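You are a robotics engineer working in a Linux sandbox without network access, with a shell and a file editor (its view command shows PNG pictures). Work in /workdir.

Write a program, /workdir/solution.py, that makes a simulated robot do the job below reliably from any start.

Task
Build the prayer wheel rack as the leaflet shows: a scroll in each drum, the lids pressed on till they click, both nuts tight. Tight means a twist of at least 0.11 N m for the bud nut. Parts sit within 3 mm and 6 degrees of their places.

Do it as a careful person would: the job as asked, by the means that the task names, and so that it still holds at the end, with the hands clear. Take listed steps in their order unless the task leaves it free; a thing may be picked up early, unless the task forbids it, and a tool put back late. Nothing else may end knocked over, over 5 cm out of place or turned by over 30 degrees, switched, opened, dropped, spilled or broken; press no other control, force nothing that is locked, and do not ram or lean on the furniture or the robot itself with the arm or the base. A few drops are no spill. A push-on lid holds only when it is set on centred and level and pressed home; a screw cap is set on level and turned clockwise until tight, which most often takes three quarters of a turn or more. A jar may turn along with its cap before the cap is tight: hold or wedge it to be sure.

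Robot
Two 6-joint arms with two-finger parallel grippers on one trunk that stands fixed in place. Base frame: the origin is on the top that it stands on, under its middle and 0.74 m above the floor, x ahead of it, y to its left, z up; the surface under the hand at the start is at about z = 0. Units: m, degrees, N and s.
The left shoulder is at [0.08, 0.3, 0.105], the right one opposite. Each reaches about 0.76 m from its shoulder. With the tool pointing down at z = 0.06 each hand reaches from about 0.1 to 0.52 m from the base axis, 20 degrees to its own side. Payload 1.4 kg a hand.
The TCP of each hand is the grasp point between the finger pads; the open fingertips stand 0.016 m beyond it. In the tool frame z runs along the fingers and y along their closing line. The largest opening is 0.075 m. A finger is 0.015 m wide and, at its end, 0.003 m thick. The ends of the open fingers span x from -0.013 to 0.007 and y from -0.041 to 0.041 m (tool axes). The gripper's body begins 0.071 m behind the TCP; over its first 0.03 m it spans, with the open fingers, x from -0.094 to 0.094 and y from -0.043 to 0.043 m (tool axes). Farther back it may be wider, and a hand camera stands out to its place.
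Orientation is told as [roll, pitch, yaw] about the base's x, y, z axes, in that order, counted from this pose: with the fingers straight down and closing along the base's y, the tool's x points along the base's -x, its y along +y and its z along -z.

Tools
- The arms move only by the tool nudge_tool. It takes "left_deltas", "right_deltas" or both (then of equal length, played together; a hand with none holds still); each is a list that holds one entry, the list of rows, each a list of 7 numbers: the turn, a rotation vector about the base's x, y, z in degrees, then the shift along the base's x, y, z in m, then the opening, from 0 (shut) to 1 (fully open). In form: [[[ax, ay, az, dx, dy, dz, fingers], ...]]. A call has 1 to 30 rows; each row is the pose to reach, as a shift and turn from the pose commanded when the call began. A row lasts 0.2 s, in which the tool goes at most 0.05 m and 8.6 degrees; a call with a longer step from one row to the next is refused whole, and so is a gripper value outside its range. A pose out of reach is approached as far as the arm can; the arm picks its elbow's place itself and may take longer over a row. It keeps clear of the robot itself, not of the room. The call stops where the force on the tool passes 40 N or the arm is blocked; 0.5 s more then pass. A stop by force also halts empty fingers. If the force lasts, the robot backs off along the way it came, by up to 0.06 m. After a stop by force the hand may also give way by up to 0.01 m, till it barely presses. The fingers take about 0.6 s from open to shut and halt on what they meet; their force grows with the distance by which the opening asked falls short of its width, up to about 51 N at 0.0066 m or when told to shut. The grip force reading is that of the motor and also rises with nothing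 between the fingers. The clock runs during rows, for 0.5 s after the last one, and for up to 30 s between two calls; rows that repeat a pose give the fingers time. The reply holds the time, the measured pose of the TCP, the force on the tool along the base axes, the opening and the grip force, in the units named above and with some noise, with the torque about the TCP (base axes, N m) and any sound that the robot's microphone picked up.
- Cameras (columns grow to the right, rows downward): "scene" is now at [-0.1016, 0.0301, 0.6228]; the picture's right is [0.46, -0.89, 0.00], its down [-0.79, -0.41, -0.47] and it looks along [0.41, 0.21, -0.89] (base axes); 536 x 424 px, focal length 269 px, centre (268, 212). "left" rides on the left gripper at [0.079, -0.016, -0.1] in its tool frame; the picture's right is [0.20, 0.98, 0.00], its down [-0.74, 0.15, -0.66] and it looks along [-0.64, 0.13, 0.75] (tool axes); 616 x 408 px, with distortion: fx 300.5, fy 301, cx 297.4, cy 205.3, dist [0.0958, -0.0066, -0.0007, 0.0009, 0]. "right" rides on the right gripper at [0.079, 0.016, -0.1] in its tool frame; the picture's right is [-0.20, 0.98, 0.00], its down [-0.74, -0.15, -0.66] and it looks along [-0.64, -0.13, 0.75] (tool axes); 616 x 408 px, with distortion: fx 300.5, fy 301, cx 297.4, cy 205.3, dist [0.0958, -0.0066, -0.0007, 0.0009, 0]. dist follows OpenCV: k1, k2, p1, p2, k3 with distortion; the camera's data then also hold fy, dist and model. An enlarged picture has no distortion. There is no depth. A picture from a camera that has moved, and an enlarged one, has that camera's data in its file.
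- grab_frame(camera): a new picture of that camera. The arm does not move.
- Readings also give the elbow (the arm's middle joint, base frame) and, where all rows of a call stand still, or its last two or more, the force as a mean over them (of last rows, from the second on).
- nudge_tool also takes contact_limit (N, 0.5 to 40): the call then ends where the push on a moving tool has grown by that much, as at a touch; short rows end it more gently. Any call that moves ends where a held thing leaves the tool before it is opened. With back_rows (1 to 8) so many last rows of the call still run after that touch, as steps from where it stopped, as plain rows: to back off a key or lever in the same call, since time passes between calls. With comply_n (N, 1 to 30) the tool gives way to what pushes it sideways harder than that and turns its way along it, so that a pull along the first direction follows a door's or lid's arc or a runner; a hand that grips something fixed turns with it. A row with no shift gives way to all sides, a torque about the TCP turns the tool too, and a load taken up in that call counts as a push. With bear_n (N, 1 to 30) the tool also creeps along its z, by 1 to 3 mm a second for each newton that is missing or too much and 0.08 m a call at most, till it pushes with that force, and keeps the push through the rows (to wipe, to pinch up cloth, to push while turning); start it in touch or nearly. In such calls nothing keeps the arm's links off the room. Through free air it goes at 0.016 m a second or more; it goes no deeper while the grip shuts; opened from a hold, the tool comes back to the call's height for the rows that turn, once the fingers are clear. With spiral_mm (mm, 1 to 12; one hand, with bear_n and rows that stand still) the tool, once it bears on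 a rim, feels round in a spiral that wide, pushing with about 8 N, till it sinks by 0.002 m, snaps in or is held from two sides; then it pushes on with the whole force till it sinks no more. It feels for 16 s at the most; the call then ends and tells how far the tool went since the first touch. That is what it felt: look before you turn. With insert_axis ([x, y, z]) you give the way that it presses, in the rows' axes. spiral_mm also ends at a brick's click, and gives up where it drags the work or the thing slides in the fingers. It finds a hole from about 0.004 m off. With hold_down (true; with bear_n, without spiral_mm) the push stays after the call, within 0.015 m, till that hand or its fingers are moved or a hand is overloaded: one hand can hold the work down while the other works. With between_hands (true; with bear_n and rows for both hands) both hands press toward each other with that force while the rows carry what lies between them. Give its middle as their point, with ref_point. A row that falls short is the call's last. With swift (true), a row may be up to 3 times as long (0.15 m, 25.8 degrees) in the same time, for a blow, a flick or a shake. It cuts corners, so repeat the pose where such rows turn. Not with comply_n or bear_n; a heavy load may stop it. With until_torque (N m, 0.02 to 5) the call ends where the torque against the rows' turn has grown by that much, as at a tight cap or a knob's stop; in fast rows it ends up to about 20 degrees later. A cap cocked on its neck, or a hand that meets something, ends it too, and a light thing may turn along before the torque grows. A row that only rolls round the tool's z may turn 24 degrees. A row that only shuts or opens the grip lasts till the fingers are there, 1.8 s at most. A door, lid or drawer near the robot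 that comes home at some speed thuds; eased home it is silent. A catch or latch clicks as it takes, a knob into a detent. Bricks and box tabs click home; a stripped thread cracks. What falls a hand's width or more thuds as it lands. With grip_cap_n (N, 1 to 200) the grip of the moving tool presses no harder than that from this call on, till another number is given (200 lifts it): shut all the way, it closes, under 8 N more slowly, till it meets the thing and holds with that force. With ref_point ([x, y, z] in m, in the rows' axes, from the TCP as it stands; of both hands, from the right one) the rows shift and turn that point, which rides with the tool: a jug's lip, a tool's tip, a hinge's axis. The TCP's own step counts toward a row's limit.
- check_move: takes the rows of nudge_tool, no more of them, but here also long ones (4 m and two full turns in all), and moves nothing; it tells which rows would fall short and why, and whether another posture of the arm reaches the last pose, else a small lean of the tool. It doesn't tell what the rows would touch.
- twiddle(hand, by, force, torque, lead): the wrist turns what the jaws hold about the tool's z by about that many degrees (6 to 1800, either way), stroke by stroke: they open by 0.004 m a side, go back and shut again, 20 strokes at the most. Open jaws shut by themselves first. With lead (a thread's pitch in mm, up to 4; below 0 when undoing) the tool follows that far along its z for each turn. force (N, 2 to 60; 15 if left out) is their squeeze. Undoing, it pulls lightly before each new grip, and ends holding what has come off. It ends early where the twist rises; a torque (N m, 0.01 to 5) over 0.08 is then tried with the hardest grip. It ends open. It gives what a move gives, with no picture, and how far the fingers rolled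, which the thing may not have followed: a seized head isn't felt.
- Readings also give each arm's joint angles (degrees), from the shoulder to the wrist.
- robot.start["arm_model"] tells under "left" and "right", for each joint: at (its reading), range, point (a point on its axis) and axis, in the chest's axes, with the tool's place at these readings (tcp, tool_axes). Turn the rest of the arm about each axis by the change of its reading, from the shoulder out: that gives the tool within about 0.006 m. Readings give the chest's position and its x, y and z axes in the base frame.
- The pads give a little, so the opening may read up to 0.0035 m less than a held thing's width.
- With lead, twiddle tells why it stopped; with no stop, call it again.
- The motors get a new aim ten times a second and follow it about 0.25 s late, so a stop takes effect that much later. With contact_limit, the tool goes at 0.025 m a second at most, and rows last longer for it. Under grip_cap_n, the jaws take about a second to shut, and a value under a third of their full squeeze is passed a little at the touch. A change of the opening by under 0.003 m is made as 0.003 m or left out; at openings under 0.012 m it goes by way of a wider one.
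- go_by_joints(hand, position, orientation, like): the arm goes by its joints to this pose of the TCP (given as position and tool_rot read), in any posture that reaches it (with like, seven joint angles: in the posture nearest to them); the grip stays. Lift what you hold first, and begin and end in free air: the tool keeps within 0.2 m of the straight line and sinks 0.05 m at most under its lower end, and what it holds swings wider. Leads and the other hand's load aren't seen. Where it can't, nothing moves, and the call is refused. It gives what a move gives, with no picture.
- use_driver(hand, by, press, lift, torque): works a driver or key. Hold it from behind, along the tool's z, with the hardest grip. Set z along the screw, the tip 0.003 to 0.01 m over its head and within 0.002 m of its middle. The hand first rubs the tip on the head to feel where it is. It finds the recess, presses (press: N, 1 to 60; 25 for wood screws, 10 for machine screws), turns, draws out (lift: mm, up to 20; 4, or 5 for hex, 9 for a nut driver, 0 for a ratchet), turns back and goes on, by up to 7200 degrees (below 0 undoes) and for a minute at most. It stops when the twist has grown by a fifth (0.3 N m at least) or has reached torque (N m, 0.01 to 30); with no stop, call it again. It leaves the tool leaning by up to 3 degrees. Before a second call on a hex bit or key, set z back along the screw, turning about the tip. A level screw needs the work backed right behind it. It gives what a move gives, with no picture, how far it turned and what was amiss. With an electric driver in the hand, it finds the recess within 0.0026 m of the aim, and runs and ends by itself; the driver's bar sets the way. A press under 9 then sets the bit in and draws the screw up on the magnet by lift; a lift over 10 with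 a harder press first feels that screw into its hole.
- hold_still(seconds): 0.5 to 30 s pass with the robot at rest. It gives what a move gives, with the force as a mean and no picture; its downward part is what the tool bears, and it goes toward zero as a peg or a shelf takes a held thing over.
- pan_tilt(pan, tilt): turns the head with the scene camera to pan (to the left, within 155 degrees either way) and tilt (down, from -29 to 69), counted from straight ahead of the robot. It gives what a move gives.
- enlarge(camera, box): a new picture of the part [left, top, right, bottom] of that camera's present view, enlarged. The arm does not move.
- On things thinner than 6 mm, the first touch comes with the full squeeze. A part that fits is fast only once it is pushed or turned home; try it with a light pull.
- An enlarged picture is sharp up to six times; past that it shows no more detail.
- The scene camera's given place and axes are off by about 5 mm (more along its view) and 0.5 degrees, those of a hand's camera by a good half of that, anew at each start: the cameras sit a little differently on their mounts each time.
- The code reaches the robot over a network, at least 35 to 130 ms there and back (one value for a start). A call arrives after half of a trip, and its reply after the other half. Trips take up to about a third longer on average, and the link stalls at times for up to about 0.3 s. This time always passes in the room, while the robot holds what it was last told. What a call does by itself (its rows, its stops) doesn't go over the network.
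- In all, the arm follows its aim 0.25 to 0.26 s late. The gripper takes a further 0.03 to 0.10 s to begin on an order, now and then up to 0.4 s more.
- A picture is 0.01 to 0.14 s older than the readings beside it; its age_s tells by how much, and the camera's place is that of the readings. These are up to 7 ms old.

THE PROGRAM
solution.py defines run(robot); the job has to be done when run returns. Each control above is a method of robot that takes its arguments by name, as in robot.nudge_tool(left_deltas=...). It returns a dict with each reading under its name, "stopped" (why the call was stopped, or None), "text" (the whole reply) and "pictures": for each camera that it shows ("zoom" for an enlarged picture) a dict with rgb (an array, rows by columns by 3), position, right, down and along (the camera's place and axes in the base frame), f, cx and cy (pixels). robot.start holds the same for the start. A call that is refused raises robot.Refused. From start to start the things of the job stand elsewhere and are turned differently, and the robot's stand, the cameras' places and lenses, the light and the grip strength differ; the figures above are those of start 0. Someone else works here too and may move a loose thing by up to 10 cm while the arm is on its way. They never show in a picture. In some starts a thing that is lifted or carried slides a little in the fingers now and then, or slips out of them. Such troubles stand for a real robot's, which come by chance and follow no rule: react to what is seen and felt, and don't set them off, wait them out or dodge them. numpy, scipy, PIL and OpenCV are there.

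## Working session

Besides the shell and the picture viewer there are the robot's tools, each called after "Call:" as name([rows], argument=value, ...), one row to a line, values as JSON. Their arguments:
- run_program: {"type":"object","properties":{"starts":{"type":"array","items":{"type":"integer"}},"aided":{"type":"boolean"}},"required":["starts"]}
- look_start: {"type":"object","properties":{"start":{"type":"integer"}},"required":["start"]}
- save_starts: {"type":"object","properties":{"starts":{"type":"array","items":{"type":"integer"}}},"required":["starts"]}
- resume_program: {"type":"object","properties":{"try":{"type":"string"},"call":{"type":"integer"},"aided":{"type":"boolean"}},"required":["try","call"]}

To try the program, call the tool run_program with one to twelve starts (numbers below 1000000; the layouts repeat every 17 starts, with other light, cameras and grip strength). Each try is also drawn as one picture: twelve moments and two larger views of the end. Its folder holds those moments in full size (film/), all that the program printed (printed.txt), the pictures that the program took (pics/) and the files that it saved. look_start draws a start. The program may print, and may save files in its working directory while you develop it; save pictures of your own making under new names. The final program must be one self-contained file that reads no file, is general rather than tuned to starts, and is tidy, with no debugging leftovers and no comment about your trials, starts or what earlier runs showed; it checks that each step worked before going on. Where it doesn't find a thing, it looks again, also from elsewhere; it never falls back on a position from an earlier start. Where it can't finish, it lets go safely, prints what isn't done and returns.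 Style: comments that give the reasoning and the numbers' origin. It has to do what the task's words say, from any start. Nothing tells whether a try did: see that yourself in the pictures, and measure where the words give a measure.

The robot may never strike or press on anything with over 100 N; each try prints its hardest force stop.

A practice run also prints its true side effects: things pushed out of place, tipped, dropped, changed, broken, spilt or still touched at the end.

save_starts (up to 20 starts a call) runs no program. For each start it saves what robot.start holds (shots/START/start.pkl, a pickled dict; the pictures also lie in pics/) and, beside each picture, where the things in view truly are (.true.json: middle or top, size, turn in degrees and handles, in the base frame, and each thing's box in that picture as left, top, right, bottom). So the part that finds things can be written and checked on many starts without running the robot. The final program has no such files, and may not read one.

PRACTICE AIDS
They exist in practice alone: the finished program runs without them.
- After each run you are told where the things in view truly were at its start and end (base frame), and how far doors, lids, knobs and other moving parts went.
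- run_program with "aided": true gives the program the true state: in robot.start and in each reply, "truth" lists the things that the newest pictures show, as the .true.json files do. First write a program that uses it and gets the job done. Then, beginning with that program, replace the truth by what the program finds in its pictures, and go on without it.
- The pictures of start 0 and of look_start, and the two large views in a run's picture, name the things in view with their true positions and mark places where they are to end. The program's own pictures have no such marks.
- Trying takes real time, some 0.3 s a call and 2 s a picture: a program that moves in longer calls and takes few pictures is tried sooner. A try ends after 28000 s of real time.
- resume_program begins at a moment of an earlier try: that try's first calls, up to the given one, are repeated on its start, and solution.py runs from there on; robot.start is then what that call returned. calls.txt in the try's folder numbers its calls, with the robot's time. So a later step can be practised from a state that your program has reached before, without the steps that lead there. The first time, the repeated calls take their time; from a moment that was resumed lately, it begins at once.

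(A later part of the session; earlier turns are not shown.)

```bash
cd /workdir; ls; wc -l src/*.py dev/*.py; cp -r src bak/src_026pre
```

```text
bak
build.py
crop.py
dev
fake
fl
lg
mont.py
pics
res
runs
sg
shots
solution.py
src
start0
   151 src/a_geometry.py
   327 src/b_vision.py
   152 src/c_models.py
   309 src/d_arm.py
   370 src/e_world.py
   404 src/f_plan.py
   311 src/g_skills.py
   216 src/h_job.py
    24 dev/collect.py
    26 dev/dims.py
     7 dev/ed.py
    93 dev/fake.py
    65 dev/hooks.py
    63 dev/kin.py
    47 dev/lib.py
    52 dev/plan_test.py
    12 dev/slides.py
    13 dev/t1.py
    12 dev/t10.py
    24 dev/t11.py
    38 dev/t12.py
    12 dev/t13.py
    38 dev/t14.py
    11 dev/t15.py
    40 dev/t16.py
    14 dev/t17.py
    11 dev/t18.py
    13 dev/t19.py
    20 dev/t2.py
    34 dev/t20.py
    16 dev/t21.py
    19 dev/t22.py
    14 dev/t23.py
    10 dev/t24.py
     8 dev/t25.py
     6 dev/t26.py
    27 dev/t27.py
    29 dev/t3.py
    26 dev/t30.py
    17 dev/t31.py
     7 dev/t32.py
    10 dev/t33.py
    12 dev/t34.py
     8 dev/t35.py
    24 dev/t36.py
    15 dev/t37.py
    39 dev/t4.py
    24 dev/t40.py
    51 dev/t41.py
     6 dev/t42.py
    43 dev/t5.py
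    13 dev/t50.py
    20 dev/t51.py
    17 dev/t52.py
     7 dev/t6.py
    12 dev/t60.py
    23 dev/t61.py
    18 dev/t62.py
    26 dev/t7.py
    32 dev/t8.py
    15 dev/t9.py
   170 dev/vis.py
     5 dev/x_drum.py
    25 dev/x_fric.py
    31 dev/x_nut.py
    28 dev/x_probe.py
     4 dev/x_res.py
     4 dev/x_tmp.py
  3770 total
```

```bash
cd /workdir; cat src/a_geometry.py src/b_vision.py
```

```text
import contextlib
import copy
import itertools
import re

import cv2
import numpy as np
from scipy.spatial.transform import Rotation

inv, norm = np.linalg.inv, np.linalg.norm
MM = 1e-3
UP = np.array([0, 0, 1.0])


# ---------------------------------------------------------------------------------------------
# Rigid motions. A pose is a 4 x 4 matrix; a small step is (rotation vector in rad, shift in m).
# ---------------------------------------------------------------------------------------------

def unit(v):
    return v / np.maximum(norm(v, axis=-1, keepdims=True), 1e-12)


def ramp(x, lo, hi):
    return np.clip((x - lo) / (hi - lo), 0, 1)


def shift(x=0.0, y=0.0, z=0.0):
    T = np.eye(4)
    T[:3, 3] = x, y, z
    return T


def turn(axis, degrees):
    """Rotation about axis 0, 1 or 2; an array of angles gives an array of poses."""
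    a = np.radians(degrees)
    i, j = (axis + 1) % 3, (axis + 2) % 3
    T = np.zeros(np.shape(a) + (4, 4))
    T[..., axis, axis] = T[..., 3, 3] = 1
    T[..., i, i] = T[..., j, j] = np.cos(a)
    T[..., j, i] = np.sin(a)
    T[..., i, j] = -np.sin(a)
    return T


def step(d):
    T = shift(*d[3:])
    T[:3, :3] = Rotation.from_rotvec(d[:3]).as_matrix()
    return T


def gap(A, B):
    """The step, in A's axes, that leads from pose A to pose B."""
    T = inv(A) @ B
    return np.r_[Rotation.from_matrix(T[:3, :3]).as_rotvec(), T[:3, 3]]


def apply(T, P):
    return np.asarray(P, float) @ np.swapaxes(T[..., :3, :3], -1, -2) + (
        T[:3, 3] if T.ndim == 2 else T[..., None, :3, 3])


def miss(T, goal, point):
    """The turn, and the shift of a point that rides with T, that lead to the goal; in the base's axes."""
    return np.r_[Rotation.from_matrix(goal[:3, :3] @ T[:3, :3].T).as_rotvec(), apply(goal, point) - apply(T, point)]


def spread(degrees, mm):
    """Covariance of a step, from standard deviations (one number or one per axis)."""
    return np.diag(np.r_[np.radians(degrees) * np.ones(3), np.multiply(mm, MM) * np.ones(3)] ** 2)


def moved_on(cov, T):
    """The covariance of a step, told in the axes of a pose T that rides with it."""
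    A = np.kron(np.eye(2), T[:3, :3].T)
    A[3:, :3] = T[:3, :3].T @ np.cross(np.eye(3), T[:3, 3]).T
    return A @ cov @ A.T


def heading(v):
    return np.degrees(np.arctan2(v[..., 1], v[..., 0]))


# ---------------------------------------------------------------------------------------------
# Arm kinematics. The lengths are those of robot.start["arm_model"]. Joints, in degrees: base,
# shoulder, elbow, wrist pitch, wrist yaw, roll, with the same signs for both arms.
# ---------------------------------------------------------------------------------------------

SIDE = {"left": 1, "right": -1}
SHOULDER, UPPER_ARM, FOREARM, ELBOW_BEND, WRIST = 0.02, 0.264, 0.25224, 13.76, 0.074
ROLL_TO_TCP = shift(0.044, 0, 0.1662)
DOWN = turn(1, 180)  # the tool at orientation [0, 0, 0]
LIMITS = np.array([[-148, -88, 14, -88, -88, -118], [148, 118, 175, 88, 88, 118]])


def base_of(hand):
    return np.array([0.06, 0.3 * SIDE[hand], 0.105])


def links(hand, q):
    """Poses of shoulder, elbow, wrist pitch, wrist yaw and TCP; q may be an array of postures."""
    q = np.asarray(q, float).T
    shoulder = shift(*base_of(hand)) @ turn(2, q[0]) @ shift(x=SHOULDER) @ turn(1, q[1])
    elbow = shoulder @ shift(z=UPPER_ARM) @ turn(1, q[2] - ELBOW_BEND)
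    pitch = elbow @ shift(z=FOREARM) @ turn(1, q[3] + ELBOW_BEND - 180)
    yaw = pitch @ shift(z=-WRIST) @ turn(0, q[4])
    return shoulder, elbow, pitch, yaw, yaw @ turn(2, q[5]) @ DOWN @ ROLL_TO_TCP


def forward(hand, q):
    return links(hand, q)[-1]


def jacobian(hand, q):
    """The TCP's turn and shift (base axes) per radian of each joint; q may be an array of postures."""
    shoulder, elbow, pitch, yaw, tool = links(hand, q)
    joints = ((shift(*base_of(hand)) + 0 * tool, 2), (shoulder, 1), (elbow, 1), (pitch, 1), (yaw, 0), (yaw, 2))
    return np.stack([np.concatenate([T[..., :3, k], np.cross(T[..., :3, k], (tool - T)[..., :3, 3])], -1)
                     for T, k in joints], -1)


def inverse(hand, T):
    """The posture (elbow up) for a TCP pose or an array of them; NaN where out of reach."""
    T = T @ inv(ROLL_TO_TCP) @ DOWN
    c = T[..., :3, 3] - base_of(hand)
    base = heading(c)
    M = turn(2, -base) @ T
    pitch = np.arctan2(M[..., 0, 2], M[..., 2, 2])
    r = np.hypot(c[..., 0], c[..., 1]) + WRIST * np.sin(pitch) - SHOULDER
    z = c[..., 2] + WRIST * np.cos(pitch)
    cosine = (r * r + z * z - UPPER_ARM ** 2 - FOREARM ** 2) / (2 * UPPER_ARM * FOREARM)
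    bend = np.arccos(np.where(np.abs(cosine) <= 1, cosine, np.nan))
    lift = np.arctan2(r, z) - np.arctan2(FOREARM * np.sin(bend), UPPER_ARM + FOREARM * np.cos(bend))
    lift, elbow = np.degrees(lift), np.degrees(bend) + ELBOW_BEND
    return np.stack([base, lift, elbow, np.degrees(pitch) + 180 - lift - elbow,
                     np.degrees(np.arcsin(np.clip(-M[..., 1, 2], -1, 1))),
                     np.degrees(np.arctan2(M[..., 1, 0], M[..., 1, 1]))], -1)


def room_in_joints(q):
    """Degrees left to the nearest joint limit; below 0 for a posture that can't be taken."""
    return np.nan_to_num(np.minimum(q - LIMITS[0], LIMITS[1] - q).min(-1), nan=-99)


def spare_reach(q):
    """How much farther the arm would reach with its elbow straight."""
    return (UPPER_ARM + FOREARM) * (1 - np.cos(np.radians(q[..., 2] - ELBOW_BEND) / 2))


def pointing(yaw, tilt):
    """Tool orientation with a level closing line, the fingers tilted from plumb toward yaw."""
    return turn(2, yaw) @ turn(1, -np.asarray(tilt)) @ DOWN


# ---------------------------------------------------------------------------------------------
# Pictures, and shapes whose outlines are fitted to them
# ---------------------------------------------------------------------------------------------

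FAR = 3.0


def sample(image, uv):
    """Bilinear samples of an image at an array of pixel positions."""
    flat = uv.reshape(-1, 2).astype(np.float32)
    if not len(flat):
        return np.zeros(uv.shape[:-1] + image.shape[2:])
    rows = np.pad(flat, ((0, -len(flat) % 1024), (0, 0))).reshape(-1, 1024, 2)
    out = cv2.remap(image, rows, None, cv2.INTER_LINEAR, borderMode=cv2.BORDER_REPLICATE)
    return out.reshape(-1, *image.shape[2:])[:len(flat)].reshape(uv.shape[:-1] + image.shape[2:])


class View:
    """A picture with its lens, and maps (0 to 1) of where it shows which material."""

    def __init__(self, picture):
        self.picture = picture  #DEV
        self.rgb = cv2.GaussianBlur(picture["rgb"].astype(np.float32), (0, 0), 0.6)
        self.size = np.array(self.rgb.shape[1::-1])
        self.f = np.array([picture["f"], picture.get("fy", picture["f"])])
        self.centre = np.array([picture["cx"], picture["cy"]]) - 0.5  # as an index, not a corner
        self.dist = np.array(picture.get("dist", np.zeros(5)), float)
        self.told = shift(*picture["position"])
        axes = np.array([picture["right"], picture["down"], picture["along"]]).T
        self.told[:3, :3] = Rotation.from_matrix(axes).as_matrix()
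        # Ratios of the channels don't depend on the brightness. With u = log R/G, v = log G/B
        # the table is at (0.26, 0.38) give or take 0.06, grey and white near (0.05, 0.05), brass
        # and paper at v > 0.9, copper at u > 0.6, and lacquer, even with a sheen, at u > v + 0.2.
        log = np.log(self.rgb + 4)
        u, v = log[..., 0] - log[..., 1], log[..., 1] - log[..., 2]
        gold = ramp(v, 0.55, 0.9)
        self.warmth, self.robot = u + v, np.full_like(u, FAR)  # how near the robot's body is
        self.maps = {"gold": gold,
                     "copper": np.maximum(gold, ramp(u, 0.4, 0.62) * ramp(v, 0.25, 0.45)),
                     "red": ramp(u - v, 0.03, 0.22) * ramp(u, 0.08, 0.18),
                     "black": ramp(self.rgb[..., 0], 110, 70) * ramp(u + v, 0.75, 0.5),
                     "wood": ((np.abs(u - 0.28) < 0.17) & (np.abs(v - 0.42) < 0.2)).astype(np.float32)}

    def project(self, P):
        """Pixels of points given in the camera's axes."""
        depth = np.maximum(P[..., 2], 1e-3)
        x, y = P[..., 0] / depth, P[..., 1] / depth
        k1, k2, p1, p2, _ = self.dist
        r2 = np.minimum(x * x + y * y, 4)
        k = 1 + r2 * (k1 + k2 * r2)
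        return np.stack([x * k + 2 * p1 * x * y + p2 * (r2 + 2 * x * x),
                         y * k + p1 * (r2 + 2 * y * y) + 2 * p2 * x * y], -1) * self.f + self.centre

    def on_level(self, camera, uv, z):
        """Where the ray of a pixel meets the level z, or None."""
        plain = np.reshape((uv - self.centre) / self.f, (1, 1, 2))
        ray = camera[:3, :3] @ np.r_[cv2.undistortPoints(plain, np.eye(3), self.dist).ravel(), 1]
        return camera[:3, 3] + ray * (z - camera[2, 3]) / ray[2] if ray[2] < -0.1 else None

    def inside(self, uv, margin=2):
        return ((uv > margin) & (uv < self.size - 1 - margin)).all(-1)

    def shows(self, uv, depth):
        return self.inside(uv) & (sample(self.robot, uv) > depth) & (depth > 0.02)


# Each shape gives its outline as seen from an eye (points, and the outward normals of the planes
# of sight through them), and tells which points it hides from that eye. Shapes are given in mm.

class Box:
    def __init__(self, centre, size, colour="red", bevel=0):
        self.centre, self.half = np.multiply(centre, MM), np.multiply(size, MM / 2)
        self.colour, self.bevel = colour, bevel * MM

    def outline(self, eye):
        e, core, P, N = eye - self.centre, self.half - self.bevel, [], []
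        for k, a, b in itertools.product(range(3), (-1, 1), (-1, 1)):
            i, j = (k + 1) % 3, (k + 2) % 3
            if (e[i] * a > self.half[i]) != (e[j] * b > self.half[j]):
                count = max(2, round(self.half[k] / (2.5 * MM)))
                Q = np.zeros((count, 3))
                Q[:, k] = ((np.arange(count) + 0.5) / count * 2 - 1) * (core[k] - MM)
                Q[:, i], Q[:, j] = a * core[i], b * core[j]
                n = unit(np.cross(np.eye(3)[k], Q - e))
                N.append(n * np.sign(n[:, i] * a + n[:, j] * b)[:, None])
                P.append(self.centre + Q + self.bevel * N[-1])
        return np.vstack(P + [np.zeros((0, 3))]), np.vstack(N + [np.zeros((0, 3))])

    def hides(self, eye, P, grow):
        d = eye - P + 1e-12
        a, b = (self.centre - self.half - grow - P) / d, (self.centre + self.half + grow - P) / d
        near, far = np.minimum(a, b).max(1), np.maximum(a, b).min(1)
        return (far > near) & (far > 0) & (near < 1)

    def distance(self, P):
        d = np.abs(P - self.centre) - self.half + self.bevel
        return norm(np.maximum(d, 0), axis=-1) + np.minimum(d.max(-1), 0) - self.bevel


class Turned:
    """A convex body of revolution; the profile lists (radius, height) from the bottom up. One can
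    look into it from above through its bore. Its outline has a point every pitch."""

    def __init__(self, profile, colour, x=0, pitch=2, bore=0):
        self.r, self.z, self.bore = *np.transpose(profile) * MM, bore * MM
        self.centre, self.colour, self.pitch = np.array([x * MM, 0, 0]), colour, pitch * MM

    def outline(self, eye):
        e, r, z = eye - self.centre, self.r, self.z
        # Each face (bottom, the bands, top) is seen up to some angle round from the eye's side.
        # A band ends there in a straight edge; a corner ring shows between two such angles.
        n = np.vstack([[0, -1], unit(np.c_[np.diff(z), -np.diff(r)]), [0, 1]])
        cosine = (n[:, 0] * np.r_[r[0], r] - n[:, 1] * (e[2] - np.r_[z[0], z])) / np.maximum(
            n[:, 0] * norm(e[:2]), 1e-9)
        end, rows = np.arccos(np.clip(cosine, -1, 1)), []  # angle, radius, height, tangent
        for k in range(len(r)):
            count = round(abs(end[k + 1] - end[k]) * r[k] / self.pitch)
            rows += [(end[k] + (end[k + 1] - end[k]) * (i + 0.5) / count, r[k], z[k], 0, 1, 0)
                     for i in range(count)]
            if k + 1 < len(r) and abs(cosine[k + 1]) < 1:
                dr, dz = r[k + 1] - r[k], z[k + 1] - z[k]
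                count = round(np.hypot(dr, dz) / self.pitch)
                rows += [(end[k + 1], r[k] + dr * (i + 0.5) / count, z[k] + dz * (i + 0.5) / count,
                          dr, 0, dz) for i in range(count)]
        rows = np.reshape(rows, (-1, 6))
        rows = np.vstack([rows, rows * [-1, 1, 1, 1, 1, 1]])
        a = np.arctan2(e[1], e[0]) + rows[:, 0]
        out = np.c_[np.cos(a), np.sin(a), 0 * a]
        Q = rows[:, 1:2] * out + rows[:, 2:3] * UP
        N = unit(np.cross(rows[:, 3:4] * out + rows[:, 4:5] * np.cross(UP, out) + rows[:, 5:] * UP, Q - e))
        return self.centre + Q, N * np.sign(((Q - z.mean() * UP) * N).sum(1))[:, None]

    def beyond(self, p):
        """How far points, counted from its centre, lie outside the profile (negative inside)."""
        return np.hypot(p[..., 0], p[..., 1]) - np.interp(p[..., 2], self.z, self.r)

    def hides(self, eye, P, grow):
        p, d = P - self.centre, eye - P + 1e-12
        a, b = (d[:, :2] ** 2).sum(1), (p[:, :2] * d[:, :2]).sum(1)
        root = np.sqrt(np.maximum(b * b - a * ((p[:, :2] ** 2).sum(1) - (self.r.max() + grow) ** 2), 0))
        low, high = (self.z[0] - grow - p[:, 2]) / d[:, 2], (self.z[-1] + grow - p[:, 2]) / d[:, 2]
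        near = np.maximum(np.maximum((-b - root) / a, np.minimum(low, high)), 0)
        far = np.minimum(np.minimum((-b + root) / a, np.maximum(low, high)), 1)
        t = near[:, None] + (far - near)[:, None] * np.linspace(0.03, 0.97, 7)
        rays = p[:, None] + t[..., None] * d[:, None]
        solid = (self.beyond(rays) < grow) & (norm(rays[..., :2], axis=-1) > self.bore - grow)
        return (far > near) & solid.any(1)

    def distance(self, P):
        p = P - self.centre
        d = np.stack([self.beyond(p), np.maximum(self.z[0] - p[..., 2], p[..., 2] - self.z[-1])], -1)
        return norm(np.maximum(d, 0), axis=-1) + np.minimum(d.max(-1), 0)


class Ring:
    """A circle that shows as a plain edge from above (facing 1) or from below (facing -1)."""
    colour = "plain"

    def __init__(self, r, z, x=0, facing=1):
        self.r, self.centre, self.facing = r * MM, np.array([x, 0, z]) * MM, facing

    def outline(self, eye):
        count = max(12, round(np.pi * self.r / MM)) * int((eye - self.centre)[2] * self.facing > 0)
        a = np.linspace(0, 2 * np.pi, count, endpoint=False)
        out = np.c_[np.cos(a), np.sin(a), 0 * a]
        Q = self.centre + self.r * out
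        N = unit(np.cross(np.cross(UP, out), Q - eye))
        return Q, N * np.sign((N * out).sum(1))[:, None]

    def hides(self, eye, P, grow):
        return np.zeros(len(P), bool)

    def distance(self, P):
        return np.ones(P.shape[:-1])


class Wedge:
    """A length of one finger between two sections, each (z, x back, x front, y inside, y outside)."""

    def __init__(self, sections, width, side, colour):
        self.corners = np.array([[(back, inner, z), (front, inner, z), (front, outer, z), (back, outer, z)]
                                 for z, back, front, inner, outer in sections]) * MM
        self.corners[..., 1] = side * (self.corners[..., 1] + width / 2)
        a, b = self.corners
        self.middle, self.colour = self.corners.mean((0, 1)), colour
        normals = np.vstack([unit(np.cross(np.roll(a, -1, 0) - a, b - a)), UP, UP])
        points = np.vstack([a, a[0], b[0]])
        self.normals = normals * np.sign(((points - self.middle) * normals).sum(1))[:, None]
        self.levels = (self.normals * points).sum(1)

    def outline(self, eye):
        seen, (a, b) = self.normals @ eye > self.levels, self.corners
        lines = [(a[k], b[k]) for k in range(4) if seen[k] != seen[k - 1 if k else 3]]
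        lines += [(a[k], a[(k + 1) % 4]) for k in range(4) if seen[k] != seen[4] and a[0, 2] > 0.015]
        P, N = [np.zeros((0, 3))], [np.zeros((0, 3))]
        for start, end in lines:
            count = max(2, round(norm(end - start) / (1.5 * MM)))
            P.append(start + (end - start) * ((np.arange(count) + 0.5) / count)[:, None])
            n = unit(np.cross(end - start, P[-1] - eye))
            N.append(n * np.sign(((P[-1] - self.middle) * n).sum(1))[:, None])
        return np.vstack(P), np.vstack(N)

    def hides(self, eye, P, grow):
        rate = (eye - P) @ self.normals.T + 1e-12
        t = (self.levels + grow - P @ self.normals.T) / rate
        near, far = np.where(rate < 0, t, 0).max(1), np.where(rate > 0, t, 1).min(1)
        return far > np.maximum(near, 0)


def outline(shapes, T, others=()):
    """Visible outline points, normals and materials of a model that stands at T before the camera.
    others lists what may hide it, as (pose before the camera, shapes)."""
    eye = inv(T)[:3, 3]
    pieces = [(i, *shape.outline(eye)) for i, shape in enumerate(shapes) if shape.colour]
    P, N = np.vstack([p[1] for p in pieces]), np.vstack([p[2] for p in pieces])
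    owner = np.concatenate([np.full(len(p[1]), p[0]) for p in pieces])
    C = np.array([shapes[i].colour for i in owner], str)
    before, keep = P + unit(eye - P) * 2 * MM, np.ones(len(P), bool)
    behind = P + 0.5 * (P - eye) + 1.2 * MM * N  # an edge doesn't show against its own material
    for i, shape in enumerate(shapes):
        alike = (C == shape.colour) & (shape.colour in ("red", "copper", "gold"))
        keep &= (owner == i) | ~shape.hides(eye, np.where(alike[:, None], behind, before), 0.2 * MM)
    for pose, screen in others:
        far_eye, far_points = inv(pose)[:3, 3], apply(inv(pose) @ T, before)
        for shape in screen:
            keep &= ~shape.hides(far_eye, far_points, 0.6 * MM)
    return P[keep], N[keep], C[keep]


def in_pixels(view, T, P, N):
    """Outline points in the picture: pixels, normals, pixels per step of the model, and if in view."""
    points, normals, tiny = apply(T, P), N @ T[:3, :3].T, 1e-5
    uv = view.project(points)
    along = unit(view.project(points + tiny * np.cross(normals, unit(points))) - uv)
    n = np.c_[along[:, 1], -along[:, 0]]
    rate = ((view.project(points + tiny * normals) - uv) * n).sum(1)[:, None] / tiny
    return uv, n * np.sign(rate), np.c_[np.cross(P, N), N] * np.abs(rate), view.shows(uv, points[:, 2])


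def search(view, shapes, T, cov, others=(), seed=0, rounds=6, count=400):
    """Coarse pose (model to camera): an annealed random search, within the covariance cov, for the
    outline that has the model's material on its inner side and not on its outer side."""
    rng, root, colour = np.random.default_rng(seed), np.linalg.cholesky(cov), shapes[0].colour
    X = np.zeros((1, 6))
    for level in range(rounds):
        best, width = T @ step(root @ X[0]), 0.5 ** level
        P, N, C = outline(shapes, best, others if level > 1 else ())
        pick = np.flatnonzero(C == colour)
        pick = pick[::max(1, len(pick) // 120)]
        uv, n, J, shown = in_pixels(view, best, P[pick], N[pick])
        if shown.sum() < 5:
            break
        doubt = np.sqrt(np.median(((J[shown] @ root) ** 2).sum(1))) * width
        blur = max(1.0, min(0.3 * doubt, 0.2 * np.ptp(uv[shown], axis=0).min()))
        if doubt < 0.7:
            break
        image = cv2.GaussianBlur(view.maps[colour], (0, 0), 0.7 * blur)
        X = np.vstack([X, X[rng.integers(len(X), size=count)] + rng.normal(size=(count, 6)) * width])
        D = X @ root.T
        R = T[:3, :3] @ Rotation.from_rotvec(D[:, :3]).as_matrix()
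        U = view.project(P[pick] @ R.transpose(0, 2, 1) + apply(T, D[:, 3:])[:, None])
        contrast = (sample(image, U - 1.3 * blur * n) - sample(image, U + 1.3 * blur * n)) * view.inside(U, 0)
        score = contrast.sum(1) / max(shown.sum(), 0.3 * len(pick)) - 0.004 * (X ** 2).sum(1)
        X = X[np.argsort(-score)[:count // (20 if level < rounds // 2 else 60)]]
    return T @ step(root @ X[0])


def edges(view, uv, n, C, reach):
    """The four likeliest edges along each normal: their offsets in pixels and their weights."""
    d = np.arange(-reach - 3, reach + 3.01, 0.5)
    line, across = uv[:, None] + d[:, None] * n[:, None], np.c_[-n[:, 1], n[:, 0]][:, None]
    rgb = sum(sample(view.rgb, line + k * across) for k in (-1.2, 0, 1.2)) / 3
    change, light = norm(rgb[:, 8:-4] - rgb[:, 4:-8], axis=2), rgb.mean(2) + 25
    inner, outer, fits = light[:, 2:-10], light[:, 10:-2], np.ones(change.shape)
    contrast, warmth = change / np.sqrt(inner * outer), sample(view.warmth, line)
    warmer = warmth[:, 2:-10] - warmth[:, 10:-2]
    for colour in set(C):
        k = C == colour
        if colour in view.maps:  # that material inside, and best another one outside
            m = sample(view.maps[colour], line[k])
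            fits[k] = 0.25 * m[:, 1:-11] + 0.75 * np.clip(m[:, 1:-11] - m[:, 11:-1], -0.3, 1)
        if colour == "gold":  # where brass mirrors something pale, it is still the warmer side
            fits[k] = np.maximum(fits[k], 0.5 * ramp(warmer[k], 0.15, 0.45))
        if colour == "copper":  # the drum's print pales at its very edge, so copper close by will do
            fits[k] = np.maximum(fits[k], 0.4 * (1 - m[:, 11:-1]) * m.max(1).mean())
        if colour == "steel":  # greyer than what lies behind it
            fits[k] = ramp(warmer[k], 0.02, -0.12)
    weight = np.maximum(fits, 0) * contrast / (contrast + 0.12) * view.inside(line[:, 6:-6], 1)
    before, here, after = change[:, :-2], change[:, 1:-1], change[:, 2:]
    weight = weight[:, 1:-1] * ((here >= before) & (here > after))
    offset = d[7:-7] + 0.25 * (before - after) / np.minimum(before - 2 * here + after, -1e-6)
    offset += (0.4 * (outer - inner) / (outer + inner))[:, 1:-1]  # blur lets the light side grow
    best = np.argsort(-weight, 1)[:, :4]
    return np.take_along_axis(offset, best, 1), np.take_along_axis(weight, best, 1)


def fit(view, shapes, T, prior, cov, others=()):
    """Fine pose from the edges near the outline at T, weighed against the pose prior (covariance
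    cov). Returns the pose, its covariance, the share of the outline found and its point count."""
    # A seventh unknown lets blur and shading swell the whole outline by some 0.3 pixels, which
    # would otherwise pass for nearness. In close views the model's own error outweighs the pixel.
    W, reaches = np.pad(inv(cov), (0, 1)) + np.diag([0] * 6 + [0.3 ** -2]), [7, 4, 3]
    fuzz = np.clip(0.25 * MM * view.f[0] / norm(T[:3, 3]), 1, 2.5)
    for _ in range(9):
        reach = fuzz * reaches[0]
        P, N, C = outline(shapes, T, others)
        uv, n, J, shown = in_pixels(view, T, P, N)
        if shown.sum() < 8:
            return T, cov, 0.0, 0
        offset, weight = edges(view, uv[shown], n[shown], C[shown], reach)
        J, x, off_prior = np.c_[J, C != "plain"][shown], np.zeros(7), np.r_[gap(prior, T), 0]
        for sigma in np.geomspace(0.45 * reach, 0.16 * reach, 6):
            w = weight * np.exp(-0.5 * ((offset - (J @ x)[:, None]) / sigma) ** 2)
            w /= w.sum(1, keepdims=True) + 0.08
            found = w.sum(1)
            # Neighbouring points err alike, so each counts as twice as noisy as it is.
            H = J.T @ (J * found[:, None]) / (2 * sigma) ** 2 + W
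            x = np.linalg.solve(H, J.T @ (w * offset).sum(1) / (2 * sigma) ** 2 - W @ off_prior)
        T = T @ step(x[:6])
        if np.abs(J[:, :6] @ x[:6]).max() < 0.3 * reach:  # settled at this reach
            reaches.pop(0)
            if not reaches:
                break
    fit.last = dict(P=P[shown], M=N[shown], C=C[shown], J=J, w=found, swell=x[6], sigma=sigma, res=(w * offset).sum(1) / np.maximum(found, 1e-9) - J @ x)  #DEV
    return T, inv(H)[:6, :6], found.mean(), len(found)
```

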